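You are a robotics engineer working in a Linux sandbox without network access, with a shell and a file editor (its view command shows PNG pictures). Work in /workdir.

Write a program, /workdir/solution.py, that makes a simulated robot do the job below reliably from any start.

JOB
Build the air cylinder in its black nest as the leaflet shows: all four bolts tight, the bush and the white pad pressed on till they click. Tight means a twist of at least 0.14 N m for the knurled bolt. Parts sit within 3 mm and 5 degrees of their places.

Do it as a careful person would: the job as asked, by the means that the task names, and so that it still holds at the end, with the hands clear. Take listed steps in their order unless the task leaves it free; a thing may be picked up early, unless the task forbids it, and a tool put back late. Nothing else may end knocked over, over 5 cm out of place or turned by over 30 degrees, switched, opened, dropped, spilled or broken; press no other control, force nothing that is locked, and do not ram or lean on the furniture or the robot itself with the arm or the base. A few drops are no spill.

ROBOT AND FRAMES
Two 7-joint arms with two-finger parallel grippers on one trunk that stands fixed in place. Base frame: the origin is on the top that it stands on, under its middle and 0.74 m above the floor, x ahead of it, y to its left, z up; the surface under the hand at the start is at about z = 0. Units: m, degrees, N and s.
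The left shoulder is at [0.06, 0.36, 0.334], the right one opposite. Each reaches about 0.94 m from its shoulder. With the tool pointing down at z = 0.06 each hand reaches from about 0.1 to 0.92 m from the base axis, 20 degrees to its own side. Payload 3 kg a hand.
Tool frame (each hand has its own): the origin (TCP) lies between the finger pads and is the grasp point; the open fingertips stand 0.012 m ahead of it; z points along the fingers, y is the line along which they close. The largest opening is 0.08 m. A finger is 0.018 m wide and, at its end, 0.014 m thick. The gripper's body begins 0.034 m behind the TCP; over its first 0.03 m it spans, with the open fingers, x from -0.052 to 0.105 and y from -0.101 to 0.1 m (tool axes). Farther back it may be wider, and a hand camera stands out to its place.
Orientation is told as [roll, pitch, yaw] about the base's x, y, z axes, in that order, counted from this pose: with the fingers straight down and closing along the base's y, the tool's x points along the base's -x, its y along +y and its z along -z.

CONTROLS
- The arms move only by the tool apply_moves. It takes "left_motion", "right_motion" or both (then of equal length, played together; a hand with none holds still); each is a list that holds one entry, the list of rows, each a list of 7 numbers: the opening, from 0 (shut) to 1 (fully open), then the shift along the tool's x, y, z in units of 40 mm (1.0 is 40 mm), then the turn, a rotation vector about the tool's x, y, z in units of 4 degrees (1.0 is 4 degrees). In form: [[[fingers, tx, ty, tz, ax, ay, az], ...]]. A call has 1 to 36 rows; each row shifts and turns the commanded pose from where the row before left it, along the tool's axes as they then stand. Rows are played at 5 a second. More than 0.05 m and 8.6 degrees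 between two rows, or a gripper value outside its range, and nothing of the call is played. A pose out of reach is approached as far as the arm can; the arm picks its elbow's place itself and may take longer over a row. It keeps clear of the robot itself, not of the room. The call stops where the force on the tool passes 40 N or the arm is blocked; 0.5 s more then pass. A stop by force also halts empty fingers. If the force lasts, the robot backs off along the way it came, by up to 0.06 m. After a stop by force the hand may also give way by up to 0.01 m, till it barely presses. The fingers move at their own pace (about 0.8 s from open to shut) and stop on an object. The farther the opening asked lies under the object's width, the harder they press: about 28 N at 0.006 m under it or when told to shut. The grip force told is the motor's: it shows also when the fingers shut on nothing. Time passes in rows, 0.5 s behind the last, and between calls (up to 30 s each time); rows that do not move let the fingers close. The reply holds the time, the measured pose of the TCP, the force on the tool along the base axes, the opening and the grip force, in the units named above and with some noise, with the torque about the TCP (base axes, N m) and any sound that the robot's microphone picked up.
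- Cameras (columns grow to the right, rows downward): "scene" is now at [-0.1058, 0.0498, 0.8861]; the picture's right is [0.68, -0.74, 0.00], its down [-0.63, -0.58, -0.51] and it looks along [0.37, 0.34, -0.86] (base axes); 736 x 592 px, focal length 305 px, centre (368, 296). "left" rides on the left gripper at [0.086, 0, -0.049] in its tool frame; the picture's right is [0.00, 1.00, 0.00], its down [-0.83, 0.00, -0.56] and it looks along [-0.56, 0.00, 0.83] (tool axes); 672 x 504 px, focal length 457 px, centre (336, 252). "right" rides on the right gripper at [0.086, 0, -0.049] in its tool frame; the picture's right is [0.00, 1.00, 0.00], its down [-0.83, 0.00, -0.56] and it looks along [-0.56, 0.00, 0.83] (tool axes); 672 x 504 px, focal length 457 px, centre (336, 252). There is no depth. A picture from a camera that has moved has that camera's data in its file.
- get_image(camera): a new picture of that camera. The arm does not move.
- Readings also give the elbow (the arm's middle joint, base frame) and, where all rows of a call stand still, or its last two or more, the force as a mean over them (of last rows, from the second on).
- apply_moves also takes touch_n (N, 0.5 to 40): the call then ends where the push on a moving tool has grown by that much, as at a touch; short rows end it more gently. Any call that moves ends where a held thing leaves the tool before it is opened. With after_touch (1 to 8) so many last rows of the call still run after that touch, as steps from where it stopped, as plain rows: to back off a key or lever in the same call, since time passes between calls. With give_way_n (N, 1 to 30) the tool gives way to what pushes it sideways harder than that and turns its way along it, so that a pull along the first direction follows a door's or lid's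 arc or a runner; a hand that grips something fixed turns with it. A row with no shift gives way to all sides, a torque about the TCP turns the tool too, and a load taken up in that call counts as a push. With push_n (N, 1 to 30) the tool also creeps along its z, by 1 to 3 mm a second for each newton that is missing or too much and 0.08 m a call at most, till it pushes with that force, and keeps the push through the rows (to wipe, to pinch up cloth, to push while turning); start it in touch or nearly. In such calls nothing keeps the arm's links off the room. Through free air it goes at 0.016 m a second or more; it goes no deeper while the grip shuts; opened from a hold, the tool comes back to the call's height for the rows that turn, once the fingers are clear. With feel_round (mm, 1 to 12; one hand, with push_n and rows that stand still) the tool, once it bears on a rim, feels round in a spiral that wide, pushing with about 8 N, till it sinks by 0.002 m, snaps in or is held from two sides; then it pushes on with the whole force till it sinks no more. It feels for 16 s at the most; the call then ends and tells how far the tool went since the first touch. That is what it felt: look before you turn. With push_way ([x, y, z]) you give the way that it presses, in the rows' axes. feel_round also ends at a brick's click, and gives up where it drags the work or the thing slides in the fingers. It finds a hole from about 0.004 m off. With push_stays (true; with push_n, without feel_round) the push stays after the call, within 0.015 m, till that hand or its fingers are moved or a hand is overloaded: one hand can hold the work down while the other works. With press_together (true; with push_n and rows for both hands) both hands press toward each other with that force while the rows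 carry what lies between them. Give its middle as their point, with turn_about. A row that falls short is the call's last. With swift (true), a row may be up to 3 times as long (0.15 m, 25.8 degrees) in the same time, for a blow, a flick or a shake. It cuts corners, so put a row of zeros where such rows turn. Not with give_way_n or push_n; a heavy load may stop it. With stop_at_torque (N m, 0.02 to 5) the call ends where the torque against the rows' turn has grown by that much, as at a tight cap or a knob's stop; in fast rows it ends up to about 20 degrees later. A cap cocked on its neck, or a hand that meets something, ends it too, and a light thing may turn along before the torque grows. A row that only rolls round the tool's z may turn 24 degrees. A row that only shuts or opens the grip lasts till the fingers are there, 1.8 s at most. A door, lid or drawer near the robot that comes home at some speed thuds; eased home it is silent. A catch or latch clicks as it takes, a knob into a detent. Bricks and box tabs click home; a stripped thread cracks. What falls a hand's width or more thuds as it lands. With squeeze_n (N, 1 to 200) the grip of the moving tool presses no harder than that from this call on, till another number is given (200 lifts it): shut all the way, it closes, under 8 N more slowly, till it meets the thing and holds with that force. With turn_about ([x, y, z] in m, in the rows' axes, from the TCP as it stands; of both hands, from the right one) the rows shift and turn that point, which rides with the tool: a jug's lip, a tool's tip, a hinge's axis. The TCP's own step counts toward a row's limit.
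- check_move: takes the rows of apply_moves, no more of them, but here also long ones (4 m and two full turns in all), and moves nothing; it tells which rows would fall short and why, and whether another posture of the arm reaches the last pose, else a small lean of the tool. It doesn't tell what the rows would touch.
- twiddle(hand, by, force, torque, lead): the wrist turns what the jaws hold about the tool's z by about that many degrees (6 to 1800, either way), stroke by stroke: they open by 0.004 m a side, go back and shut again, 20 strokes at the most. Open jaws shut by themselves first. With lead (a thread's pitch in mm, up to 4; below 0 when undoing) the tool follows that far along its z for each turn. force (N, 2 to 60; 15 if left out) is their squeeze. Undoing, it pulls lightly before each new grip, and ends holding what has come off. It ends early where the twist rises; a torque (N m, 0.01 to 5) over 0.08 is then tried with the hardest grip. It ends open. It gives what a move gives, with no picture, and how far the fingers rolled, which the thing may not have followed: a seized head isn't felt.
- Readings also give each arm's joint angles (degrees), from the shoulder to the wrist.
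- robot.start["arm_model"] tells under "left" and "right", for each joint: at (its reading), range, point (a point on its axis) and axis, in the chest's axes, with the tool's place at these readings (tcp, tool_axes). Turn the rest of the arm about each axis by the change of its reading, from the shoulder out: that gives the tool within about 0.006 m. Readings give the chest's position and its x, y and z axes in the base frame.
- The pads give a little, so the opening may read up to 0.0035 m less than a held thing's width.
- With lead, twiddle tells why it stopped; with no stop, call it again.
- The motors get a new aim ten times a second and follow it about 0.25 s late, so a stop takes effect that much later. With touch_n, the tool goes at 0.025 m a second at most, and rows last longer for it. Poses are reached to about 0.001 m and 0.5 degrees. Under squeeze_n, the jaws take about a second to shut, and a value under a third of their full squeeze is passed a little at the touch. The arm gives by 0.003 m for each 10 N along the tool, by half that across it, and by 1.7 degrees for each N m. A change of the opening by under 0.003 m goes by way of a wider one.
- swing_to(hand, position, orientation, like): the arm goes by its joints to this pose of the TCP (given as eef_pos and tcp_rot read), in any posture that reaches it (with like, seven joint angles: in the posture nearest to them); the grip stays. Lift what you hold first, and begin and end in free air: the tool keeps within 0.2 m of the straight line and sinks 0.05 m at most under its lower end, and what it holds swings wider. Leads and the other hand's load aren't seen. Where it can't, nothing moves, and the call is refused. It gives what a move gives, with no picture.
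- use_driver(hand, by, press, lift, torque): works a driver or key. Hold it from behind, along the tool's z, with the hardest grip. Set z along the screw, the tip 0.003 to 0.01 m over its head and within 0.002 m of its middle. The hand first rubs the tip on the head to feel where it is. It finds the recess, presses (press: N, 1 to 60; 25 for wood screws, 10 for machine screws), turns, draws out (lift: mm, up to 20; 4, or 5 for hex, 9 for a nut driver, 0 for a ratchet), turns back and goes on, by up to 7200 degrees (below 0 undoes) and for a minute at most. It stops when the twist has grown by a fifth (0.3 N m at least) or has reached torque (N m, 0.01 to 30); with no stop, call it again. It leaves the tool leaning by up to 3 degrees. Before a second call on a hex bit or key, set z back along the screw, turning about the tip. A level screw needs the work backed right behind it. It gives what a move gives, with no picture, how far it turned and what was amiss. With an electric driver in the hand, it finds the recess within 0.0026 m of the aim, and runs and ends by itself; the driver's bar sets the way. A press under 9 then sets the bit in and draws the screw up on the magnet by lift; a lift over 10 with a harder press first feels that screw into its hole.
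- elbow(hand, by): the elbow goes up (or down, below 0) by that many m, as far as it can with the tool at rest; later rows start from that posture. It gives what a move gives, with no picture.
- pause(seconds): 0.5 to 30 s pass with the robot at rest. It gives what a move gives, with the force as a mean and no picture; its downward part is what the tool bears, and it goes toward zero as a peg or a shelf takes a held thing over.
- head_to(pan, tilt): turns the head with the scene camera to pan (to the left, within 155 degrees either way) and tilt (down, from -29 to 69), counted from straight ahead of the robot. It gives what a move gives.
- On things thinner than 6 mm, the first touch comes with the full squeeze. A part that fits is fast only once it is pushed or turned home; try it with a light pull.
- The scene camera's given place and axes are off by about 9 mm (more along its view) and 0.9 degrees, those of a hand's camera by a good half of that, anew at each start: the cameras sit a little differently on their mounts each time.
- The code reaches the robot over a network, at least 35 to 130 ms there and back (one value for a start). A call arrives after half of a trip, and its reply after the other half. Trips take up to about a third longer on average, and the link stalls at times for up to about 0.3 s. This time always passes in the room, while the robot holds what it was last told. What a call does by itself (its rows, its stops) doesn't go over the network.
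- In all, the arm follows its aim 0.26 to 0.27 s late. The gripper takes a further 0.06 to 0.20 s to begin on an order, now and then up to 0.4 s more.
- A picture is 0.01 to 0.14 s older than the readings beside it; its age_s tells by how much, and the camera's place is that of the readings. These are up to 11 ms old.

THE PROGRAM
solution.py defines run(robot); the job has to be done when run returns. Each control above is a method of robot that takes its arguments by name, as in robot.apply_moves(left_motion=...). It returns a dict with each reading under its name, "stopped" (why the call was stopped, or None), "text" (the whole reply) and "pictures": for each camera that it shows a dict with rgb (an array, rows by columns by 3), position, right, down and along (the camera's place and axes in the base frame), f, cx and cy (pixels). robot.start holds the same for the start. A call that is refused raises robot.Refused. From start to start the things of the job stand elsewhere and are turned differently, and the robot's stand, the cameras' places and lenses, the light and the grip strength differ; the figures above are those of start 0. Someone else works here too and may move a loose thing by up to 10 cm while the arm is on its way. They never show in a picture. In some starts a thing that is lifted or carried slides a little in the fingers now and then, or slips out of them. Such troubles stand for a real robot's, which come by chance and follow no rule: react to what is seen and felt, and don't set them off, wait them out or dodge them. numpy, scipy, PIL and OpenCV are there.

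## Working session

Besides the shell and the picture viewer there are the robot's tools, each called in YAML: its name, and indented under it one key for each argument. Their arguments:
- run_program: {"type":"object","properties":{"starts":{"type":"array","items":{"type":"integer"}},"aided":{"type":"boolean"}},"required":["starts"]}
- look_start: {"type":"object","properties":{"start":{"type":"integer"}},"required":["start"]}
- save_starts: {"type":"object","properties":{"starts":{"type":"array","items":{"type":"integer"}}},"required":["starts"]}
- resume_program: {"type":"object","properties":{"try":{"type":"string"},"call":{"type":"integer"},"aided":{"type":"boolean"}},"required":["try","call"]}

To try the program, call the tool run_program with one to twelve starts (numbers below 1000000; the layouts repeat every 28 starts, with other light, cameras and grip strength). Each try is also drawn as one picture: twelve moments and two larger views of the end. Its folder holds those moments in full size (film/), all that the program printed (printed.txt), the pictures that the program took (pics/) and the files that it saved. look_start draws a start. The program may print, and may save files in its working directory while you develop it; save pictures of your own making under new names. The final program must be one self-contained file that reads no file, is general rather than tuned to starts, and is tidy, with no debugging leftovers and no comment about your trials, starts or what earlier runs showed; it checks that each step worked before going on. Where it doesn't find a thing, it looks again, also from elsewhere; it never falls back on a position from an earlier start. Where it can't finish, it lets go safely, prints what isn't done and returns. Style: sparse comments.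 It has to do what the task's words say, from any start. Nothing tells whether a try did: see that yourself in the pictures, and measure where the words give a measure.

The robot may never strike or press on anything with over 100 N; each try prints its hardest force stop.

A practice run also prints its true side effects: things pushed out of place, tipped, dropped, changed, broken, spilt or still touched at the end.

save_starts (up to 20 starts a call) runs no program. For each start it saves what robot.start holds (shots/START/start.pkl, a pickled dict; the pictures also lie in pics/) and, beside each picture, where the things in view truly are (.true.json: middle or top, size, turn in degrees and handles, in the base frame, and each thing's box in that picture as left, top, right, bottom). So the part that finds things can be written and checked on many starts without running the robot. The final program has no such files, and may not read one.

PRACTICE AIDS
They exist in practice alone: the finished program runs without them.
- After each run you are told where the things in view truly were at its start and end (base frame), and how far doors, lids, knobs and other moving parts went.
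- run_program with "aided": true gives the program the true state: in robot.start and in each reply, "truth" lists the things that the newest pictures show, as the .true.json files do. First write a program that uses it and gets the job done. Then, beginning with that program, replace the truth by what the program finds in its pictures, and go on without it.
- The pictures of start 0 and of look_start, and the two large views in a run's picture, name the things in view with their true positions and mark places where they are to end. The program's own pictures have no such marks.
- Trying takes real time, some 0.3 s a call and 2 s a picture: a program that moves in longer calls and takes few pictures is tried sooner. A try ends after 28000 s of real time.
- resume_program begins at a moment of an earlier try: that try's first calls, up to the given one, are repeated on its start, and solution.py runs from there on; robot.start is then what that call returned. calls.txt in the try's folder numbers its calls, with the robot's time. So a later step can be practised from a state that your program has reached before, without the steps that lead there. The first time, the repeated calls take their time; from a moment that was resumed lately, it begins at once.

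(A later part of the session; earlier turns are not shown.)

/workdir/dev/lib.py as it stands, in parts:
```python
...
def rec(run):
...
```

```bash
cd /workdir && cat src/40_view.py src/50_find.py
```

```text
# ---------------------------------------------------------------- pictures

LENS_DOUBT = vec(4 * MM, 4 * MM, 7 * MM, 0.4, 0.4, 0.4)
FINGER = MM * np.array([[x, y, z] for x in (-11, 11) for y, z in ((-2, 13), (15, 13), (-2, -22), (29, -22))])
WOOD_TINT = vec(0.25, -0.44, 4.5)
COLOURS = {
    "wood": [((-0.1, 0.11), (-0.24, 0.17), (-1.3, 0.8)), ((0, 0.18), (-0.42, 0), (-1.4, -0.35))],
    "blue": ((-3, -0.55), (0.6, 3), (-3, 3)),
    "yellow": ((-0.15, 0.12), (-3, -0.55), (-1, 3)),
    "green": ((-3, -0.3), (-3, -0.04), (-1.6, 3)),
    "copper": ((0.05, 0.45), (-0.8, -0.2), (-1.6, 3)),
    "red": ((0.45, 3), (-0.1, 1), (-3, 3)),
    "light": ((-0.36, -0.13), (0.2, 0.6), (-0.45, 3)),
    "dark": ((-0.36, -0.09), (0.18, 0.65), (-4, -0.3)),
}


def grid(xs, ys, step, z=0.0):
    x, y = np.meshgrid(np.arange(*xs, step), np.arange(*ys, step), indexing="ij")
    return np.stack([x, y, np.full_like(x, z)], -1)


class View:
    """A hand camera's picture. Its lens, shared by all that camera's views, holds the mount's error:
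    a shift and a turn in the camera's axes."""

    def __init__(self, picture, lens, opening, balls):
        self.rgb = np.ascontiguousarray(picture["rgb"])
        self.tones = np.sqrt(np.float32(self.rgb) + 10)
        self.given_at = vec(picture["position"])
        self.given_axes = turned(turn_of(np.transpose([picture[k] for k in ("right", "down", "along")])))
        self.f, self.centre = picture["f"], vec(picture["cx"], picture["cy"]) - 0.5
        self.lens, self.opening, self.balls = lens, opening, balls
        self.tool = self.given_axes @ CAMERA_AXES.T
        self.tcp = self.given_at - self.tool @ CAMERA_AT

    @property
    def eye(self):
        return self.given_at + self.given_axes @ self.lens[:3]

    @property
    def axes(self):
        return self.given_axes @ turned(self.lens[3:])

    def project(self, points):
        seen = (points - self.eye) @ self.axes
        return seen[..., :2] / np.maximum(seen[..., 2:], MM) * self.f + self.centre

    def rays(self, pixels):
        axes = self.axes
        return unit((pixels - self.centre) / self.f @ axes[:, :2].T + axes[:, 2])

    def sample(self, image, pixels, smooth=cv2.INTER_LINEAR):
        rows = np.float32(pixels).reshape(len(pixels), -1, 2)
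        return cv2.remap(image, rows, None, smooth).reshape(pixels.shape[:-1] + image.shape[2:])

    def open_pixels(self, fingers=False):
        """Where the robot is not in the picture's way."""
        mask = np.zeros(self.rgb.shape[:2], np.uint8)
        mask[2:-2, 2:-2] = 1
        for side in () if fingers else (1, -1):
            corners = self.tcp + (FINGER + vec(0, self.opening / 2, 0)) * vec(1, side, 1) @ self.tool.T
            cv2.fillConvexPoly(mask, cv2.convexHull(np.int32(self.project(corners).round())), 0)
        eye, axes = self.eye, self.axes
        around = np.linspace(0, 2 * np.pi, 16)[:, None]
        for ball in self.balls[(self.balls[:, :3] - eye) @ axes[:, 2] > self.balls[:, 3]]:
            u = unit(np.cross(ball[:3] - eye, axes[:, 0]))
            v = unit(np.cross(ball[:3] - eye, u))
            outline = self.project(ball[:3] + ball[3] * (u * np.cos(around) + v * np.sin(around)))
            cv2.fillConvexPoly(mask, np.int32(np.clip(outline, -3e4, 3e4)), 0)
        return mask

    def shows(self, points):
        return self.sample(self.open_pixels(), self.project(points), cv2.INTER_NEAREST) > 0

    @cached_property
    def tints(self):
        """Logarithms of red over green, blue over green and green, counted from the table's wood."""
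        spots = grid((0.1, 0.42), (-0.55, 0.55), 0.005).reshape(-1, 3)
        logs = np.log(cv2.GaussianBlur(np.float32(self.rgb), (0, 0), 0.7) + 8)
        tints = logs[..., [0, 2, 1]] - logs[..., 1:2] * np.float32([1, 1, 0])
        seen = self.sample(tints, self.project(spots))[self.shows(spots)]
        seen = np.vstack([seen, tints[::40, ::40].reshape(-1, 3)])
        return tints - np.float32(np.median([WOOD_TINT, *seen[norm((seen - WOOD_TINT)[:, :2]) < 0.2]], 0))

    def colour(self, name):
        """How well each pixel has that colour, from 0 to 1."""
        shares = []
        for low, high in np.float32(COLOURS[name]).reshape(-1, 3, 2).swapaxes(1, 2):
            inside = np.minimum(self.tints - low, high - self.tints) / np.float32([0.05, 0.1, 0.3])
            shares.append(np.minimum(np.minimum(inside[..., 0], inside[..., 1]), inside[..., 2]))
        return np.clip(np.max(shares, 0) + 0.5, 0, 1)

    @cached_property
    def coils(self):
        """The spring as a filled outline."""
        green = self.colour("green")
        count, labels = cv2.connectedComponents(cv2.dilate(np.uint8(green > 0.5), np.ones((5, 5))))
        filled = np.zeros(self.rgb.shape, np.float32)
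        for k in range(1, count):
            cv2.fillConvexPoly(filled, cv2.convexHull(np.argwhere((labels == k) & (green > 0.5))[:, ::-1]), (3, 3, 3))
        return cv2.GaussianBlur(filled, (0, 0), 1)

    @cached_property
    def features(self):
        grey = np.uint8(255 * (cv2.cvtColor(self.rgb, cv2.COLOR_RGB2GRAY) / 255) ** 0.7)
        mask = cv2.erode(self.open_pixels(), np.ones((15, 15)))
        points, looks = cv2.SIFT_create(1200, enable_precise_upscale=True).detectAndCompute(grey, mask)
        return np.array([point.pt for point in points]), looks


# ---------------------------------------------------------------- fitting shapes to edges

PROBE = 0.5


class Edges:
    """The visible edge points of a thing in a view, with the picture's contrast across each of them."""

    def __init__(self, thing, view, others=(), reach=0.0):
        eye = view.eye
        points, directions = thing.edges(eye)
        mask = view.open_pixels(fingers=thing.kind == "pads")
        keep = view.sample(mask, view.project(points), cv2.INTER_NEAREST) > 0
        for other in {thing, *others}:
            keep[keep] = ~other.hides(points[keep], eye)
        self.thing, self.view, self.points = thing, view, points[keep]
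        self.pixels = view.project(self.points)
        along = unit(view.project(self.points + 0.1 * MM * directions[keep]) - self.pixels)
        self.across = along[:, ::-1] * (1, -1)
        self.count = int(reach * view.f / norm(thing.middle - eye) / PROBE) + 8
        self.contrast = np.zeros((len(self.points), 2 * self.count + 1))
        if len(self.points):
            steps = np.arange(-self.count, self.count + 1)[:, None] * PROBE
            line = self.pixels[:, None] + steps * self.across[:, None]
            image = view.coils if thing.kind == "spring" else view.tones
            colour = np.mean([view.sample(image, line + k * along[:, None]) for k in (-1.2, 0, 1.2)], 0)
            slope = norm(ndimage.gaussian_filter1d(colour, 0.6 / PROBE, axis=1, order=1)) / PROBE
            shown = ndimage.minimum_filter1d(view.sample(mask, line, cv2.INTER_NEAREST), 5, axis=1)
            self.contrast = shown * slope / (slope + 1.0)

    def slopes(self, twists):
        """How far each point goes across its edge, in pixels, under each twist of the thing."""
        arms = self.points - self.thing.middle
        shifts = twists[:, None, :3] + np.cross(np.radians(twists[:, None, 3:]), arms)
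        return ((self.view.project(self.points + 0.01 * shifts) - self.pixels) * self.across).sum(-1).T / 0.01

    def support(self, offsets):
        """Summed contrast for each column of offsets."""
        index = np.clip(np.round(offsets / PROBE).astype(int) + self.count, 0, 2 * self.count)
        return np.take_along_axis(self.contrast, index, 1).sum(0)

    def nearest(self, offsets, width):
        """The offset of the edge that the picture shows near each given one, and its weight."""
        left, here, right = self.contrast[:, :-2], self.contrast[:, 1:-1], self.contrast[:, 2:]
        bend = np.minimum(left - 2 * here + right, -1e-9)
        places = (np.arange(1 - self.count, self.count) + (left - right) / bend / 2) * PROBE
        weight = (here > left) * (here >= right) * here ** 2 / (1 + ((places - offsets[:, None]) / width) ** 2) ** 2
        best = np.arange(len(weight)), weight.argmax(1)
        return places[best], weight[best]


def twists(shifts=(), turns=()):
    return np.array([vec(shift, 0, 0, 0) for shift in shifts] + [vec(0, 0, 0, turn) for turn in turns])


def level(shift, turn=0.0):
    """The ways in which a standing thing may be off."""
    return twists(shift * np.eye(3)[:2], [turn * UP] * bool(turn))


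def fit(thing, views, doubts, others=(), searched=3):
    """The thing where its edges match the pictures best, and their mean contrast there.

    Doubts are twists that span how far it may be off; the first few are searched through."""
    spans = norm(doubts[:, :3]) + np.radians(norm(doubts[:, 3:])) * thing.size
    seen = [Edges(thing, view, others, norm(spans)) for view in views]
    seen = [edges for edges in seen if len(edges.points) > 8]
    if not seen:
        return thing, 0.0
    slopes = [edges.slopes(doubts) for edges in seen]
    pixels = np.percentile(np.abs(np.vstack(slopes)), 90, axis=0)[:searched]
    counts = np.ceil(pixels / max(0.7, (np.prod(2 * pixels + 1) / 15000) ** (1 / len(pixels)))).astype(int)
    axes = [np.linspace(-1, 1, 2 * n + 1) for n in counts] + [[0.0]] * (len(doubts) - len(counts))
    trials = np.reshape(np.meshgrid(*axes), (len(doubts), -1))
    x = trials[:, np.argmax(sum(edges.support(J @ trials) for edges, J in zip(seen, slopes)))]
    for _ in range(2):
        guess = thing.moved(x @ doubts)
        seen = [Edges(guess, edges.view, others, 0) for edges in seen]
        slopes = [edges.slopes(doubts) for edges in seen]
        J, step = np.vstack(slopes), np.zeros(len(x))
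        for width in (2.0, 1.5, 1.2, 1.0, 1.0):
            found, weight = np.hstack([edges.nearest(part @ step, width) for edges, part in zip(seen, slopes)])
            step = np.linalg.solve(J.T * weight @ J + np.eye(len(x)), J.T * weight @ found - x)
        x = x + step
    return thing.moved(x @ doubts), float(np.sqrt(weight).sum() / max(len(weight), 1))


# ---------------------------------------------------------------- calibrating the hand cameras

PAD_DOUBT = MM * np.array([[5], [6], [1.5]])


def pads_in(view):
    """The open pads' tips and their borders on the fingers."""
    return Thing("pads", view.tcp, view.tool)


def matched_pixels(a, b):
    if min(len(a.features[0]), len(b.features[0])) < 2:
        return np.zeros((2, 0, 2))
    pairs = [(m.queryIdx, m.trainIdx) for m, second in cv2.BFMatcher().knnMatch(a.features[1], b.features[1], k=2)
             if m.distance < 0.75 * second.distance]
    i, j = np.reshape(pairs, (-1, 2)).astype(int).T
    return np.array([a.features[0][i], b.features[0][j]])


def ray_misses(a, b, pixels):
    base, first, second = unit(b.eye - a.eye), a.rays(pixels[0]), b.rays(pixels[1])
    across = np.cross(base, first), np.cross(base, second)
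    return (across[0] * second).sum(1) / np.hypot(norm(across[0]), norm(across[1])) * a.f


def adjust(lenses, pairs, scales, marks=()):
    """One round of robust least squares on the lenses."""
    found = [edges.nearest(np.zeros(len(edges.points)), 2.0)[0] for edges in marks]

    def errors(x):
        for lens, values in zip(lenses, x.reshape(-1, 6)):
            lens[:] = values * LENS_DOUBT
        return np.hstack([ray_misses(*pair) for pair in pairs] + [
            ((edges.view.project(edges.points) - edges.pixels) * edges.across).sum(1) - offsets
            for edges, offsets in zip(marks, found)])

    x = (np.array(lenses) / LENS_DOUBT).ravel()
    error, step = errors(x), np.zeros(len(x))
    J = np.transpose([errors(x + change / 100) - error for change in np.eye(len(x))]) * 100
    for scale in np.repeat(scales, 6):
        weight = 8 * scale ** 2 / (scale ** 2 + (error + J @ step) ** 2) ** 2
        step = -np.linalg.solve(J.T * weight @ J + np.eye(len(x)), J.T * weight @ error + x)
    errors(x + step)


def calibrate(views, lenses):
    """Sets the lenses so that rays to shared features meet and the pads show where they are."""
    pairs = [(a, b, matched_pixels(a, b)) for a, b in itertools.combinations(views, 2) if norm(a.eye - b.eye) > 0.02]
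    adjust(lenses, pairs, (12, 6, 3, 1.5))
    for lens in lenses:
        lens[:3] += np.median([
            (view.tcp - fit(pads_in(view), [view], twists(PAD_DOUBT * view.given_axes.T))[0].at) @ view.given_axes
            for view in views if view.lens is lens], 0)
    for _ in range(2):
        adjust(lenses, pairs, (2, 1), [Edges(pads_in(view), view) for view in views])


# ---------------------------------------------------------------- finding things

# Each kind's colour, the height in mm at which its outline is sought, and the yaws to try.
LOOKS = {
    "leaflet": ("light", 3, np.arange(-10, 11)),
    "nest": ("dark", 7, np.arange(-90, 90, 6)),
    "rear head": ("blue", 23, np.arange(0, 90, 6)),
    "front head": ("light", 21, np.arange(0, 90, 6)),
    "bolt": ("dark", 121, [0]),
    "cushion ring": ("yellow", 9, [0]),
    "wiper ring": ("red", 8, [0]),
    "spring": ("green", 30, [0]),
    "bush": ("copper", 20, [0]),
    "magnet ring": ("dark", 8, [0]),
    "pad": ("light", 20, [0]),
    "barrel": ("light", 69, [0]),
    "piston": ("light", 13, [0]),
}
BOLT_FOOT = 6 * MM
CELL = 1.5 * MM


def unhidden(view, leaflets):
    """Pixels that show neither the robot nor a leaflet."""
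    mask = view.open_pixels()
    for leaflet in leaflets:
        face = grid((0, 1.01), (-0.51, 0.52), 0.034)[..., [0, 1, 0]].reshape(-1, 3)
        face = leaflet.at + face * (LEAFLET_LEAN * LEAFLET_HEIGHT, LEAFLET_WIDTH, LEAFLET_HEIGHT) @ leaflet.axes.T
        face = face[(face - view.eye) @ view.axes[:, 2] > 0.02]
        if len(face):
            cv2.fillConvexPoly(mask, cv2.convexHull(np.int32(view.project(face))), 0)
    return mask


def colour_share(views, name, points, leaflets=()):
    """The share of the views that have the colour at each point."""
    total, count = np.zeros((2, *points.shape[:-1]), np.float32)
    for view in views:
        pixels = view.project(points)
        shown = view.sample(unhidden(view, leaflets), pixels, cv2.INTER_NEAREST)
        total += shown * view.sample(view.colour(name), pixels)
        count += shown
    return total / np.maximum(count, min(len(views), 3) / 2 + 0.5)


def stencil(kind, yaw):
    """Weights that add up a colour inside the kind's outline and take it off around the outline."""
    shape = SHAPES[kind]
    reach = (int(shape.radius / CELL) + 5) * CELL
    points = grid((-reach, reach + CELL / 2), (-reach, reach + CELL / 2), CELL, LOOKS[kind][1] * MM) @ rz(yaw)
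    face, outline = shape.holds(points), shape.bodies[0].holds(points, 0)
    around = ndimage.binary_dilation(outline, iterations=4) & ~outline
    return np.float32(face / face.sum() - around / around.sum())


def candidates(kind, views, xs, ys, leaflets=(), others=(), count=3, foot=0.0):
    """Places within a range where a standing thing of that kind seems to be, as (merit, thing), best first."""
    colour, height, yaws = LOOKS[kind]
    points = grid(xs, ys, CELL, foot + height * MM)
    share = colour_share(views, colour, points, leaflets)
    response, best_yaw = np.zeros((2, *share.shape))
    for yaw in yaws:
        this = cv2.filter2D(share, -1, stencil(kind, yaw))
        best_yaw[this > response] = yaw
        response = np.maximum(response, this)
    for other in others:
        response[other.shape.bodies[0].holds(other.local(points) * (1, 1, 0), 5 * MM)] = 0
    found = []
    while len(found) < count and response.max() > 0.12:
        peak = np.unravel_index(response.argmax(), response.shape)
        turns = {"nest": (0, 180), "rear head": (0, 90, 180, 270)}.get(kind, (0,))
        guesses = [standing(kind, points[peak], best_yaw[peak] + turn, foot) for turn in turns]
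        if kind == "rear head":
            port = MM * grid((-41, -31), (-4, 4.1), 1, 15)
            guesses = [max(guesses, key=lambda head: -colour_share(views, "wood", head.at + port @ head.axes.T).mean()
                           - colour_share(views, "blue", head.at + port @ head.axes.T).mean())]
        doubts = level(3 * MM, (yaws[1] - yaws[0]) * 0.7 if len(yaws) > 1 else 0)
        thing, contrast = max((fit(guess, views, doubts, others) for guess in guesses), key=lambda pair: pair[1])
        found.append((response[peak] * contrast ** 2, thing))
        response[norm((points - thing.at)[..., :2]) < 1.5 * thing.shape.radius] = 0
    return sorted(found, key=lambda pair: -pair[0])


def is_gone(thing, view, others):
    """Whether the view shows bare wood where the thing should be."""
    reach = thing.shape.radius
    face = grid((-reach, reach), (-reach, reach), reach / 8, LOOKS[thing.kind][1] * MM)
    points = thing.at + face[thing.shape.holds(face)] @ thing.axes.T
    shown = view.shows(points)
    for other in others:
        shown[shown] = ~other.hides(points[shown], view.eye)
    return (shown.mean() > 0.7 and view.sample(view.colour("wood"), view.project(points[shown])).mean() > 0.7
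            and fit(thing, [view], level(1.5 * MM), others)[1] < 0.22)


def table_edge(views):
    """How far to the left the table's wood is seen to go."""
    points = grid((0.1, 0.45), (0.4, 1.0), 2 * MM)
    wood = sum(view.sample(view.colour("wood") * view.open_pixels(), view.project(points)) > 0.8 for view in views)
    rows = np.count_nonzero(wood, 0) > 20
    return points[0, np.argmin(np.append(rows, False)) - 1, 1] if rows[0] else 0.0


def clutter_heights(views, room):
    """For each cell of the table, how high things without a model may reach: up to where wood shows behind."""
    points = grid(*np.c_[FIELD_FROM, FIELD_TO][:2], VOXEL)
    woods = [np.uint8(view.colour("wood") > 0.5) * view.open_pixels() for view in views]
    woods = [cv2.erode(cv2.medianBlur(wood, 3), np.ones((5, 5))) for wood in woods]
    free = np.array([sum(view.sample(wood, view.project(points + z * UP), cv2.INTER_NEAREST)
                         for view, wood in zip(views, woods)) for z in np.arange(0, LEAFLET_HEIGHT, VOXEL)]) > 0
    heights = np.argmax(np.concatenate([free[:-2] & free[1:-1] & free[2:], np.ones_like(free[:1])]), 0) * VOXEL
    unseen = sum(view.sample(unhidden(view, room.leaflets), view.project(points), cv2.INTER_NEAREST)
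                 * view.shows(points + 3 * VOXEL * UP) for view in views) < 2
    x, y = points[..., 0], points[..., 1]
    gap = replace(room, blocks=(*room.blocks, *ARM_FEET)).gap(points[..., None, :], 0)
    heights[unseen | (gap < 0.012) | (x < 0.03) | (y > room.left_wall - 0.04)] = 0
    heights[(gap < 0.05) & ~ndimage.binary_opening(heights > 0, np.ones((2, 2)))] = 0
    for leaflet in room.leaflets:
        heights[unseen & (x > leaflet.at[0]) & (y < leaflet.at[1] - LEAFLET_WIDTH - 0.05)] = LEAFLET_HEIGHT
    return heights


def clutter_field(heights):
    """Distances to the clutter. Tall things are given more room, as leads may hang from them."""
    tall = ndimage.grey_dilation(ndimage.grey_opening(heights * (heights > 0.15), size=3), size=7)
    levels = np.arange(FIELD_FROM[2], FIELD_TO[2], VOXEL)
    taken = levels < np.maximum(heights, tall)[..., None]
    return np.float32((ndimage.distance_transform_edt(~taken) - 0.6) * VOXEL)
```

```bash
cd /workdir && cat src/60_plan.py; cat dev/lib.py dev/dry.py; ls data | head -80
```

```text
# ---------------------------------------------------------------- choosing grips and postures

# How far below its top, in mm, the fingertips take each part, and how wide it is there.
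HOLDS = {"rear head": (12, 58), "cushion ring": (5, 26), "barrel": (22, 38), "piston": (24, 10),
         "magnet ring": (7.5, 28), "spring": (16, 21.5), "front head": (12, 58), "bush": (8, 24),
         "bolt": (14, 17.6), "wiper ring": (7.5, 20), "pad": (11, 22)}
PORT_HEIGHT, PORT_ROOM = 0.012, 0.007
FINGER_PLAY, STROKE_PLAY = 0.012, 0.005
FINGER_END = vec(0.009, 0.014, TIP)
HOVER = 0.07
RELAY_COST, COST_LIMIT = 2.0, 30.0


@dataclass(eq=False)
class Grip:
    """A part as it sits in the tool frame, and how far the fingers are open around it."""
    held: Thing
    opening: float
    cost: float = 0.0

    def tool_for(self, thing, spin):
        axes = rz(spin) @ thing.axes @ self.held.axes.T
        return thing.middle - axes @ self.held.middle, axes

    @cached_property
    def approaches(self):
        """A low part may also stand to one side, for a finger to push it to the middle."""
        room = (FULL_OPENING - self.opening) / 2
        return [self] + [Grip(self.held.shifted(vec(0, aside, 0)), self.opening + 2 * abs(aside), self.cost + 2.5)
                         for aside in (room / 2, -room / 2, room, -room) if self.held.is_low and abs(aside) > 4 * MM]


def grip_at(part, tip, axes, cost):
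    return Grip(part.in_tool(tip - TIP * axes[:, 2], axes), HOLDS[part.kind][1] * MM + FINGER_PLAY, cost)


@cache
def standing_grips(kind, depth):
    height, inset, found = SHAPES[kind].height, min(depth / 2, TIP), []
    turns = range(0, 360, 90) if kind == "rear head" else [0]
    offsets = [0] if kind == "bolt" else vec(0, 1, -1) * (0.012 if "head" in kind else 3.5 * MM)
    for turn, pitch, offset in itertools.product(turns, range(-60, 61, 6), offsets):
        axes, over_port = tool_axes(turn, pitch), turn % 180 > 0
        corner = inset * np.cos(np.radians(pitch)) + 7.5 * MM * abs(np.sin(np.radians(pitch)))
        contact = max(min(height - depth + corner, height - 2.5 * MM), corner + 1.5 * MM)
        tip = PORT_HEIGHT * UP - PORT_ROOM * axes[:, 2] if over_port else contact * UP + inset * axes[:, 2]
        cost = 0.5 * over_port + 0.2 * bool(pitch) + abs(pitch) / 40 + bool(offset)
        found.append(grip_at(standing(kind, (0, 0)), tip + offset * rz(turn)[:, 0], axes, cost))
    return sorted(found, key=lambda grip: grip.cost)


def grips(part):
    """The ways to hold a part, the plainest first."""
    depth = HOLDS[part.kind][0] * MM
    if part.tilt < 20:
        return standing_grips(part.kind, depth)
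    below_top = {"bolt": 7 * MM, "bush": 4 * MM, "piston": 0.06}.get(part.kind, min(depth, part.shape.height / 2))
    contact, found = part.top - below_top * part.axis, []
    for turn, pitch in itertools.product((0, 180), range(-54, 55, 6)):
        axes = tool_axes(part.yaw + turn, pitch)
        inset = (contact[2] - part.floor - 1.5 * MM - FINGER_END[0] * abs(axes[2, 0])) / -axes[2, 2]
        found.append(grip_at(part, contact + min(inset, 5 * MM) * axes[:, 2], axes, abs(pitch) / 80))
    return sorted(found, key=lambda grip: grip.cost)


def fingertip_holds(part):
    """The ways to bear on a low part with a corner of the shut fingers."""
    spot = vec(part.middle[:2], 2 * part.middle[2] - part.floor)
    for pitch, roll in itertools.product(range(-42, 43, 12), (8, -8, 16, -16, 22, -22)):
        axes = tool_axes(0, pitch) @ turned(vec(roll, 0, 0))
        yield Grip(part.in_tool(spot + axes @ (FINGER_END * np.sign(axes[2])), axes), 0, abs(roll) / 20)


@dataclass(eq=False)
class Site:
    """Where a part is taken or put: the heights that the hand may come down from, the better first,
    the work that the fingers may come close to, and how far the part is to be turned either way or drawn along."""
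    thing: Thing
    rises: tuple
    work: tuple = ()
    spins: tuple = ()
    sweep: float = 0.0
    slide: tuple = (0.0, 0.0, 0.0)


@dataclass
class Stance:
    """A tool pose at a site, reached straight down from a posture that lies higher by the rise."""
    hand: str
    grip: Grip
    site: Site
    at: np.ndarray
    axes: np.ndarray
    rise: float
    posture: np.ndarray
    cost: float

    def gap(self, thing):
        """How near the arm comes to a thing."""
        balls = hand_balls(self.hand, self.grip.opening)
        links = arm_balls(self.hand, lowered(self.hand, self.posture[None], self.rise)[-1, 0])
        centres, radii = np.vstack([placed(balls, self.at, self.axes), links]), np.r_[balls[:, 3], ARM_R]
        return (block_gaps(thing.blocks(), np.linspace(centres, centres + self.site.slide, 9)).min(-1) - radii).min()


def followed(hand, q, ats, axes):
    """The postures that an arm goes through as its tool follows some poses."""
    passed = []
    for at, goal in zip(ats, axes):
        for _ in range(2):
            J, (p, R) = jacobian(hand, q), tool_pose(hand, q)
            error = np.c_[at - p, np.cross(R, goal, axis=-2).sum(-1) / 2]
            q = q + np.degrees(J.swapaxes(1, 2) @ np.linalg.solve(J @ J.swapaxes(1, 2) + 1e-5 * np.eye(6),
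                                                                  error[..., None]))[..., 0]
        passed.append(q)
    return np.array(passed)


def lowered(hand, q, drop):
    at, axes = tool_pose(hand, q[0])
    return followed(hand, q, between(at, at - drop * UP, 0.025), itertools.repeat(axes))


def strain(q):
    """A cost that grows near the joints' limits and away from the plain elbow-up posture."""
    room = np.minimum(q - np.maximum(Q_MIN, (-180, -180, -180, 34, -180, -180, -360)), Q_MAX - q)
    room = (room * (1, 1, 1, 1.6, 1, 1, 0.7)).min(-1)
    cost = 3 * np.clip(1 - room / 20, 0, 1) ** 2 + np.abs(q[..., 2]) / 90 + np.abs(q[..., 4]) / 150
    return np.where(room > 4, cost + 1.5 * (q[..., 5] < 5), np.inf)


def crowding(gap, enough):
    return np.where(gap >= 0, 2 * np.clip(1 - gap / enough, 0, 1) ** 2, np.inf)


def cramp(hand, room, grip, site, ats, axes):
    """The cost of the hand's nearness to other things, for each row of poses."""
    balls = hand_balls(hand, grip.opening)
    centres = placed(balls, ats, axes)
    close = np.min([centres[..., 2], *np.moveaxis(block_gaps(site.work, centres), -1, 0)], (0, 2)) - balls[:, 3]
    gap = np.minimum(room.gap(centres, balls[:, 3]).min(1), close[:, balls[:, 2] < -0.035].min(1))
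    blocked = close.min(1) < MM * bool(site.sweep)
    if grip.opening and abs(grip.held.middle[1]) > 3 * MM:
        pushed = site.thing.middle * (1, 1, 0) - grip.held.middle[1] * axes[:, 0, :, 1]
        blocked |= block_gaps([*room.blocks, *site.work], pushed).min(-1) < HOLDS[site.thing.kind][1] * MM / 2
    return np.where(blocked, np.inf, crowding(gap - 3 * MM, 0.015))


def best_stance(hand, room, grip, site, limit=COST_LIMIT):
    """The cheapest stance with that grip; None if none is under the limit."""
    spins = site.spins or np.arange(0, 360, site.thing.symmetry or 7.5)
    middle = int(np.ceil(site.sweep / 13 + norm(site.slide) / 0.02))
    shares = np.linspace(-1, 1, 2 * middle + 1)
    ats, axes = grip.tool_for(site.thing, np.add.outer(spins, shares * site.sweep))
    if limit <= grip.cost or axes[0, 0, 2, 2] > -0.4:
        return None
    ats, best = ats + np.outer(np.maximum(shares, 0), site.slide), None
    cramps = cramp(hand, room, grip, site, ats, axes)
    for (extra, rise), k in itertools.product(enumerate(site.rises), np.argsort(cramps)):
        cost, pose = grip.cost + cramps[k] + 1.5 * extra, (ats[k, middle], axes[k, middle])
        q = postures(hand, pose[0] + rise * UP, pose[1], 3.0) if cost < limit else np.zeros((0, 7))
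        q = q[cost + strain(q) + 0.2 < limit]
        if not len(q):
            continue
        passed = lowered(hand, q, rise)
        costs = cost + np.abs(np.diff(passed, axis=0)).max((0, 2)) / 20
        swept = [followed(hand, passed[-1], ats[k, middle::way], axes[k, middle::way])[-1] for way in (1, -1) if middle]
        passed = np.array([passed[0], passed[len(passed) // 2], passed[-1], *swept])
        costs += strain(passed).max(0) * (2 if site.sweep else 1)
        passed, costs = passed[:, costs < limit], costs[costs < limit]
        if len(costs):
            costs += crowding(room.spare(hand, passed).min(0), 0.025)
            if costs.min() < limit:
                limit = costs.min()
                best = Stance(hand, grip, site, *pose, rise, passed[0, costs.argmin()], limit)
    return best


@dataclass
class Move:
    """One carry of a part, or without a put, a draw along the table. Its cost includes what has to follow."""
    take: Stance
    put: Stance = None
    cost: float = 0.0


class Planner:
    """Plans the moves of one part, in the rooms that the two arms have."""

    def __init__(self, rooms, work):
        self.rooms, self.work, self.known = rooms, work, {}

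    def site(self, thing):
        near = block_gaps(self.work, thing.middle * (1, 1, 0)) < 0
        clear = max([0, *np.array(self.work)[near, 6] - thing.floor]) + 0.015
        low = HOVER if thing.kind == "bolt" else HOLDS[thing.kind][0] * MM + 0.018
        return Site(thing, sorted({max(HOVER, clear), max(low, clear)}, reverse=True), self.work)

    def stance(self, hand, grip, site, limit):
        stance, tried = self.known.get((hand, grip, site.thing), (None, 0))
        if not stance and limit > tried:
            stance = best_stance(hand, self.rooms[hand], grip, site, limit)
            self.known[hand, grip, site.thing] = stance, limit
        return stance if stance and stance.cost < limit else None

    def lift(self, hand, grip, site, limit):
        best = None
        for approach in grip.approaches:
            best = self.stance(hand, approach, site, best.cost if best else limit) or best
        return best

    def lifts(self, part, limit):
        """The ways to take a part, as (grip, stance)."""
        site = self.site(part)
        for grip, hand in itertools.product(grips(part), HANDS):
            if take := self.lift(hand, grip, site, limit):
                limit = min(limit, take.cost + 3) if part.tilt < 20 else limit
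                yield grip, take

    def is_handy(self, part, limit):
        site = self.site(part)
        return any(self.stance(hand, grip, site, limit) for grip in grips(part) if grip.cost < 1 for hand in HANDS)

    def direct(self, part, goal, limit=COST_LIMIT):
        best, site = None, self.site(part)
        for grip, hand in itertools.product(grips(part), HANDS):
            put = self.stance(hand, grip, goal, limit - grip.cost)
            if take := put and self.lift(hand, grip, site, limit - put.cost):
                limit = take.cost + put.cost
                best = Move(take, put, limit)
        return best

    def relay(self, part, spots, goal=None, limit=COST_LIMIT):
        """To the one of the free spots from which the goal is reached best."""
        lifts, best = sorted(self.lifts(part, limit - RELAY_COST), key=lambda lift: lift[1].cost), None
        for spot in spots if lifts else ():
            cost, site = RELAY_COST + spot.tilt % 90 / 6, self.site(spot)
            if goal and part.tilt < 20:
                onward = self.direct(spot, goal, limit - cost - lifts[0][1].cost)
                cost += onward.cost if onward else np.inf
            for grip, take in lifts:
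                if put := self.stance(take.hand, grip, site, limit - cost - take.cost):
                    limit = cost + take.cost + put.cost
                    best = Move(take, put, limit)
        return best

    def slides(self, part):
        """Short ways along the table to where a part can be taken."""
        floor = replace(self.rooms["left"], blocks=(*self.rooms["left"].blocks, *self.work, *ARM_FEET))
        slides = [length * rz(angle)[0] for length in (0.1, 0.06, 0.03) for angle in range(0, 360, 20)]
        gaps = [floor.gap(np.linspace(0, slide, 9)[:, None] + vec(part.middle[:2], MM), 0) for slide in slides]
        for gap, slide in sorted(zip(gaps, slides), key=lambda pair: 0.2 * norm(pair[1]) - min(pair[0][-1], 0.07)):
            if gap.min() >= min(gap[0], part.shape.radius + 5 * MM) and self.is_handy(part.shifted(slide), 6):
                yield slide

    def draw(self, part, slide):
        best, site = None, replace(self.site(part), spins=range(0, 360, 15), slide=slide)
        for hold, hand in itertools.product(fingertip_holds(part), HANDS):
            best = best_stance(hand, self.rooms[hand], hold, site, best.cost if best else 8) or best
        return best and Move(best)


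def turning_stance(rooms, site, heading, depth, sweeps):
    """The stance for the longest strokes on a bolt that lies in that heading from the rod."""
    best, limit = None, COST_LIMIT
    for sweep, grip, hand in itertools.product(sweeps, standing_grips("bolt", depth), HANDS):
        spins = [heading + side + aside for side in (0, 180) for aside in range(sweep - 50, 51 - sweep, 10)]
        grip = Grip(grip.held, grip.opening - FINGER_PLAY + STROKE_PLAY, 4 * grip.cost + 100 / sweep)
        if stance := best_stance(hand, rooms[hand], grip, replace(site, spins=spins, sweep=sweep), limit):
            best, limit = stance, stance.cost
    return best


def free_spots(room, part, ys):
    """Some places on the table, well apart, with room for a part and the hand.

    A part that has fallen over is turned a quarter back there; a low one may be left to tip the rest of the way."""
    points = grid((0.16, 0.47), ys, 0.01).reshape(-1, 1, 3)
    gap = replace(room, blocks=(*room.blocks, *ARM_FEET)).gap(points + 5 * MM * UP, part.shape.radius)
    merit = np.minimum(gap, 0.04) + 0.5 * np.minimum(room.gap(points + 0.1 * UP, 0), 0.13)
    merit[gap < 0.015] = 0
    spots = []
    while len(spots) < 10 and merit.max() > 0:
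        spots.append(points[merit.argmax(), 0])
        merit[norm(points[:, 0] - spots[-1]) < 0.07] = 0
    tilts = 90 * (part.tilt > 135) + (vec(0, 10, 18) if part.is_low and part.tilt > 20 else vec(0))
    poses = [resting(part.kind, spot, 0, tilt) for tilt in tilts for spot in spots]
    return [pose.moved(vec(0, 0, 0, yaw * UP)) for pose in poses for yaw in range(0, pose.symmetry or 1, 30)]


import glob, pickle, time, sys
for _f in sorted(glob.glob('/workdir/src/*.py')): exec(compile(open(_f).read(), _f, 'exec'))
np.set_printoptions(suppress=True, precision=2, linewidth=170)
NAMES = {'cylinder barrel': 'barrel', 'return spring': 'spring', 'guide bush': 'bush', 'knurled bolt': 'bolt', 'clamp pad': 'pad'}
def rot_of(r, h): return Rotation.from_euler('xyz', r[h + '_tcp_rot'], degrees=True).as_matrix() @ DOWN
_a = np.radians(34.09)
MOUNT0 = np.array([[0, 1, 0], [-np.cos(_a), 0, -np.sin(_a)], [-np.sin(_a), 0, np.cos(_a)]]).T
def truth_things(tl):
    out = []
    for t in tl:
        k = NAMES.get(t['name'], t['name'])
        if k not in SHAPES: continue
        c = np.array(t['centre']); yaw = t['yaw']
        if k == 'rear head': yaw = yaw + 90; c = c + rz(yaw) @ vec(.0075, 0, 0)
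        th = standing(k, c, yaw, t['foot_top_z'][0])
        if not any(o.kind == k and norm(o.at - th.at) < .01 for o in out): out.append(th)
    return out
def load(n):
    st, S = pickle.load(open(f'/workdir/data/s{n}.pkl', 'rb'))
    lenses = {h: np.zeros(6) for h in HANDS}; views = []; tl = list(st['truth'])
    for h, p, t, r in S:
        o = HANDS[h == 'left']
        balls = np.vstack([MAST, np.c_[arm_balls(h, np.array(r[h + '_joint angles'])), ARM_R][:len(BALL_R)], np.c_[arm_balls(o, PARKED), ARM_R]])
        v = View(p, lenses[h], r[h + '_width'], balls); v.hand = h; views.append(v); tl += t
    for h in HANDS:
        b = np.mean([v.tcp - r[h + '_eef_pos'] for v, (g, p, t, r) in zip(views, S) if g == h], 0)
        for v in views:
            if v.hand == h: v.tcp -= b; v.given_at -= b
    return st, views, lenses, truth_things(tl), tl
def crop(view, things, others=(), size=400, pad=1.3, draw=True, centre=None, half=None, gam=.6):
    c = view.project(things[0].middle if centre is None else centre); h = (half or things[0].size * pad) * view.f / ((things[0].middle - view.eye) @ view.axes[:, 2])
    g = np.linspace(-h, h, size); uv = np.stack(np.meshgrid(c[0] - g, c[1] - g), -1)
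    im = view.sample(view.rgb, uv, cv2.INTER_CUBIC); im = np.uint8(255 * (im / 255) ** gam)
    if draw:
        for t in things:
            for p in (c + h - Edges(t, view, [o for o in [*others, *things] if o is not t], 0).pixels) / (2 * h) * (size - 1):
                cv2.circle(im, tuple(np.int32(p * 16)), 12, (255, 0, 255), -1, cv2.LINE_AA, 4)
    return im
def sheet(ims, cols, out='/tmp/a.png'):
    ims = list(ims) + [0 * ims[0]] * (-len(ims) % cols)
    cv2.imwrite(out, np.vstack([np.hstack(ims[i:i + cols]) for i in range(0, len(ims), cols)])[..., ::-1])
def label(im, s):
    im = np.ascontiguousarray(im); cv2.putText(im, str(s), (3, 12), 0, .42, (255, 255, 0), 1); return im
def loadc(n):
    st, views, lenses, things, tl = load(n)
    for h, l in pickle.load(open(f'/workdir/data/cal{n}.pkl', 'rb')).items(): lenses[h][:] = l
    return st, views, lenses, things, tl
def scene(n):
    o = pickle.load(open(f'/workdir/data/det{n}.pkl', 'rb')); T = [standing(k, at, yaw, at[2]) for k, at, yaw in o['known']]
    nest = [t for t in T if t.kind == 'nest'][0]; leaf = min([t for t in T if t.kind == 'leaflet'], key=lambda t: abs(t.at[1] - nest.at[1]))
    T = [t for t in T if t.kind != 'leaflet']; B = np.array([t.at for t in T if t.kind == 'bolt']); d = np.linalg.svd(B - B.mean(0))[2][0]
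    T.append(standing('bolt block', B.mean(0), np.degrees(np.arctan2(d[1], d[0]))))
    return Room(o['w'] - .003, leaf.at[0] + LEAFLET_DEPTH, (leaf,)), T
assert np.allclose(MOUNT0, CAMERA_AXES)
def rec(run):
    V, F, L = {}, [], None
    f = open(f'/workdir/runs/{run}/rec.pkl', 'rb')
    while True:
        try: a = pickle.load(f)
        except Exception: break
        if a[0] == 'view': V[a[1]] = a
        elif a[0] == 'fit': F.append(dict(thing=Thing(*a[1]), ids=a[2], doubts=a[3], others=[Thing(*o) for o in a[4]], res=Thing(*a[5]), c=a[6], caller=a[7]))
        elif a[0] == 'lens': L = a[1]
    class Lazy(dict):
        def __missing__(s, i):
            a = V[i]; v = View(dict(a[2], rgb=cv2.imdecode(a[2]['rgb'], 1)), a[3], a[4], a[5]); v.id = i; v.truth = a[6]; s[i] = v; return v
    Z = Lazy(); Z.ids = list(V); Z.raw = V
    return Z, F, L
def topmap(base, T, title='', balls=None, S=800, y1=None):
    y1 = y1 or base.left_wall + .04
    P = grid((-.08, .6), (y1 - .78, y1), 1 / S)[::-1, ::-1]; im = np.full(P.shape, 235, np.uint8)
    im[P[..., 1] > base.left_wall] = (60, 110, 60)
    im[replace(base, left_wall=9, clutter=None, blocks=(), balls=()).gap(P[..., None, :], 0) < 0] = (200, 200, 255)
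    if base.clutter is not None: im[Room(9, 9, clutter=base.clutter, balls=()).gap(P[..., None, :], 0) < 0] = (255, 200, 200)
    im[block_gaps(ARM_FEET, P).min(-1) < 0] = 170
    px = lambda p: (int((y1 - p[1]) * S), int((.6 - p[0]) * S))
    for t in sorted(T, key=lambda t: t.top[2]):
        im[block_gaps(t.blocks(), P).min(-1) < 0] = (int(min(255, t.top[2] * 2000)), 60, 160)
    for t in T:
        if 'bolt' not in t.kind: cv2.putText(im, t.kind[:4], (px(t.at)[0] - 12, px(t.at)[1] - int(t.shape.radius * S * .8) - 3), 0, .4, (0, 0, 0), 1)
    for b in balls if balls is not None else (): cv2.circle(im, px(b), int(b[3] * S), (0, 150, 0), 1)
    cv2.putText(im, str(title), (40, 20), 0, .6, (0, 0, 0), 2); return im
def scenec(n):
    base, T = scene(n); base.clutter = clutter_field(pickle.load(open(f'/workdir/data/H{n}.pkl', 'rb'))); return base, T
# kinematic dry run of the planner and path finder
exec(open('/workdir/dev/lib.py').read())
class Fake:
    class Refused(Exception): pass
    def __init__(s): s.start={}; s.n=0; [s.start.update(s.rep(h,PARKED)) for h in HANDS]
    def rep(s,h,q):
        p,R=tool_pose(h,vec(q)); return {h+'_joint angles':vec(q),h+'_eef_pos':p,h+'_tcp_rot':Rotation.from_matrix(R@DOWN).as_euler('xyz',degrees=True),h+'_width':.06,'stopped':None}
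    def swing_to(s,hand,like,**k): s.n+=1; return s.rep(hand,like)
for n in map(int,sys.argv[1:]):
    base,T=scenec(n); base.left_wall+=.005; f=Fake(); job=Job(f); job.base=base; job.built={'nest':T[0]}; job.fixtures=[T[-1]]; job.loose=T[1:-1]; out=[]; t0=time.time(); tp=0
    for step in STEPS:
        for _ in range(5):
            try: t1=time.time(); m=job.forestall(step) or job.plan(step); tp+=time.time()-t1
            except Trouble: out.append('NONE-'+step.kind); job.loose.remove([t for t in job.loose if t.kind==step.kind][0]); break
            if not m.put: out.append(f'DRAW-{step.kind}{m.take.site.slide*1000}{m.take.hand[0]}{m.take.cost:.0f}'); m.take.site.thing.at+=m.take.site.slide; continue
            if any(m.put.site.slide): out.append(f'HOOK-{step.kind}{m.put.site.slide*1000}{m.take.hand[0]}{m.take.cost:.0f}/{m.put.cost:.0f}'); min(job.loose,key=lambda t:norm(t.at-m.put.site.thing.at)).at+=m.put.site.slide; continue
            arm=job.arms[m.take.hand]; final=m.put.site.thing.at[2]>0; p=round(np.degrees(np.arcsin(m.take.grip.held.axis[0])))
            s=f"{arm.hand[0]}{p or ''}{'A'*(m.take.grip is not m.put.grip)}{'X'*int(m.put.grip.cost>1.15+abs(p)/40-.2*(p==0))}:{m.take.cost:.0f}/{m.put.cost:.0f}"
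            try: job.swing(arm.hand,m.take.posture)
            except Trouble: s+='NOPATH1'; arm.readings.update(f.rep(arm.hand,m.take.posture))
            job.loose.remove(m.take.site.thing); arm.held=m.put.grip.held
            try: job.swing(arm.hand,m.put.posture)
            except Trouble: s+='NOPATH2'; arm.readings.update(f.rep(arm.hand,m.put.posture))
            arm.held=None; out.append(s if final else f'[{m.take.site.thing.kind[:4]} {s}]')
            if final: break
            job.loose.append(m.put.site.thing)
        job.built[step.name]=job.place_of(step,step.seat)
    print(n,*out,'swings',f.n,'cpu',round(tp),round(time.time()-t0-tp),flush=True)
H0.pkl
H1.pkl
H10.pkl
H11.pkl
H12.pkl
H13.pkl
H14.pkl
H15.pkl
H16.pkl
H17.pkl
H18.pkl
H19.pkl
H2.pkl
H20.pkl
H21.pkl
H22.pkl
H23.pkl
H24.pkl
H25.pkl
H26.pkl
H27.pkl
H3.pkl
H4.pkl
H5.pkl
H6.pkl
H7.pkl
H8.pkl
H9.pkl
ba0.pkl
ba1.pkl
ba10.pkl
ba11.pkl
ba12.pkl
ba13.pkl
ba14.pkl
ba15.pkl
ba16.pkl
ba17.pkl
ba18.pkl
ba19.pkl
ba2.pkl
ba20.pkl
ba21.pkl
ba22.pkl
ba23.pkl
ba24.pkl
ba25.pkl
ba26.pkl
ba27.pkl
ba3.pkl
ba4.pkl
ba5.pkl
ba6.pkl
ba7.pkl
ba8.pkl
ba9.pkl
cal0.pkl
cal1.pkl
cal10.pkl
cal11.pkl
cal12.pkl
cal13.pkl
cal14.pkl
cal15.pkl
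cal16.pkl
cal17.pkl
cal18.pkl
cal19.pkl
cal2.pkl
cal20.pkl
cal21.pkl
cal22.pkl
cal23.pkl
cal24.pkl
cal25.pkl
cal26.pkl
cal27.pkl
cal3.pkl
cal4.pkl
cal5.pkl
```

```bash
cd /workdir && cat dev/e9.py dev/lg.sh dev/st.sh dev/show.py; python - <<'E'
exec(open('dev/lib.py').read())
import os
print(sorted(os.listdir('runs'))[-12:])
V,F,L=rec('020_start112')
seen=set()
for i in V.ids:
    for t in V.raw[i][6] or []:
        key=(t['name'],t['tilt']>4)
        if key not in seen and (t['tilt']>4 or t['name'] in('piston','rear head')):
            seen.add(key); print(i,t)
E
```

```text
def _do(s, step):
    if step is not STEPS[0]: return
    L = s.base.leaflets[0]; n = L.axes @ unit(vec(-LEAFLET_HEIGHT, 0, LEAFLET_DEPTH)); P = L.at + L.axes @ vec(.55 * LEAFLET_DEPTH, 0, .55 * LEAFLET_HEIGHT)
    LOG('leaflet', L.at * 1000, L.yaw)
    for h, lst in (('left', [(0, -20), (0, 18), (0, 35), (0, 50), (20, 18), (-20, 18), (45, 18), (-45, 18), (20, 35), (-20, 35), (80, 0), (-80, 0)]), ('right', [(0, -20), (0, 18), (0, 35), (20, 18), (-20, 18), (180, 0), (135, 0)])):
        arm = s.arms[h]
        for yaw, pitch in lst:
            axes = tool_axes(yaw, pitch); B = hand_balls(h, .03); d = -n @ axes; sup = (B[:, :3] @ d + B[:, 3]).max()
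            at = P + n * (sup + .055); q = postures(h, at, axes)
            if not len(q): continue
            c = strain(q) + crowding(s.room(h).spare(h, q), .02)
            if not np.isfinite(c.min()): continue
            arm.grip(.03); s.swing(h, q[c.argmin()]); free = arm.go(P + n * (sup - .01), touch_n=3); a = arm.at
            r = arm.go(a - 1.5 * MM * n); R = [arm.call('pause', seconds=.5) for _ in range(3)]
            F = np.mean([x[h + '_force'] for x in R], 0); T = np.mean([x[h + '_ft_torque'] for x in R], 0)
            c0 = np.cross(F, T) / (F @ F); c0 = c0 + F * ((-(a - P) @ n - c0 @ n) / (F @ n))
            LOG('PROBE', h, yaw, pitch, 'dir', d * 10, 'model', round(sup * 1000), 'true', round((a - P) @ n * 1000), free, 'F', F, 'point', c0 @ axes * 1000)
            arm.go(at)
Job.do = _do
#!/bin/bash
# lg.sh rundir regex [width]
grep -E "$2" /workdir/runs/$1/log.txt | sed -E -e 's/"(left|right) joints allow[^]]*\],? ?//' -e 's/\{\}//' -e "s/ ${NT:-T}\[[^]]*\]//" -e 's/  */ /g' -e 's/\[ /[/g' -e 's/\. /  /g' -e 's/\.\]/]/g' -e 's/  */ /g' -e 's/ \]/]/g' -e 's/ r\[[^]]*\]//' -e "s/, 'push_way': \[[^]]*\]//" -e 's/stopped in row ([0-9]+) \([a-z ]*\): the force on the tool changed[^{]*/TOUCH /' -e 's/ lean \[0 0\]//' -e "s/'//g" | { if [ -z "$Q" ]; then sed -E 's/( w[0-9.]+) q\[[^]]*\]/\1/'; else cat; fi; } | cut -c1-${3:-220}
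#!/bin/bash
# st.sh rundir from to [exclude regex] [width]
sed -n "/==== step $2 /,/==== step $3 /p" /workdir/runs/$1/log.txt | grep -v -E "pause|swing [lr] dq${4:+|$4}" | sed -E -e 's/\{\}//' -e "s/ ${NT:-T}\[[^]]*\]//" -e 's/  */ /g' -e 's/\[ /[/g' -e 's/\. /  /g' -e 's/\.\]/]/g' -e 's/  */ /g' -e 's/ \]/]/g' -e 's/ r\[[^]]*\]//' -e "s/, 'push_way': \[[^]]*\]//" -e 's/stopped in row ([0-9]+) \([a-z ]*\): the force on the tool changed[^{]*/TOUCH /' -e 's/ lean \[0 0\]//' -e "s/'//g" -e 's/ [0-9]+s / /' -e 's/-0([] ])/0\1/g' -e 's/ d\[0 0 0\]//' | { if [ -z "$Q" ]; then sed -E 's/( w[0-9.]+) q\[[^]]*\]/\1/'; else cat; fi; } | cut -c1-${5:-200}
# show.py run id[:kind] ... : overlays of the fits (result) ; env G=1 shows the guess instead
exec(open('/workdir/dev/lib.py').read()); import os
V,F,L=rec(sys.argv[1]); ims=[]; S=int(os.environ.get('S',400))
for a in sys.argv[2:]:
    i,_,k=a.partition(':'); i=int(i)
    if k=='full': ims.append(label(cv2.resize(np.pad(np.uint8(255*(V[i].rgb/255)**.7)[::-1,::-1],((84,84),(0,0),(0,0))),(S,S),interpolation=cv2.INTER_AREA),i)); continue
    f=[f for f in F if i in f['ids'] and f['thing'].kind.startswith(k)][0]
    ims.append(label(crop(V[i],[f['thing'] if os.environ.get('G') else f['res']],f['others'],size=S,pad=float(os.environ.get('P',1.3))),f"{i} {f['caller']} {f['c']:.2f}"))
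sheet(ims,int(os.environ.get('C',4)))
['016_start139', '017_start112', '017_start121', '018_start121', '019_start112', '020_start112', '020_start113', '020_start118', '020_start121', '021_start112', '022_start112', '023_start121']
10 {'name': 'rear head', 'centre': [0.175, 0.623, 0.012], 'size': [0.058, 0.073, 0.024], 'yaw': -130.0, 'tilt': 0, 'foot_top_z': [0.0, 0.024]}
10 {'name': 'piston', 'centre': [0.357, 0.616, 0.056], 'size': [0.031, 0.031, 0.112], 'yaw': -27.0, 'tilt': 0, 'foot_top_z': [0.0, 0.112]}
```

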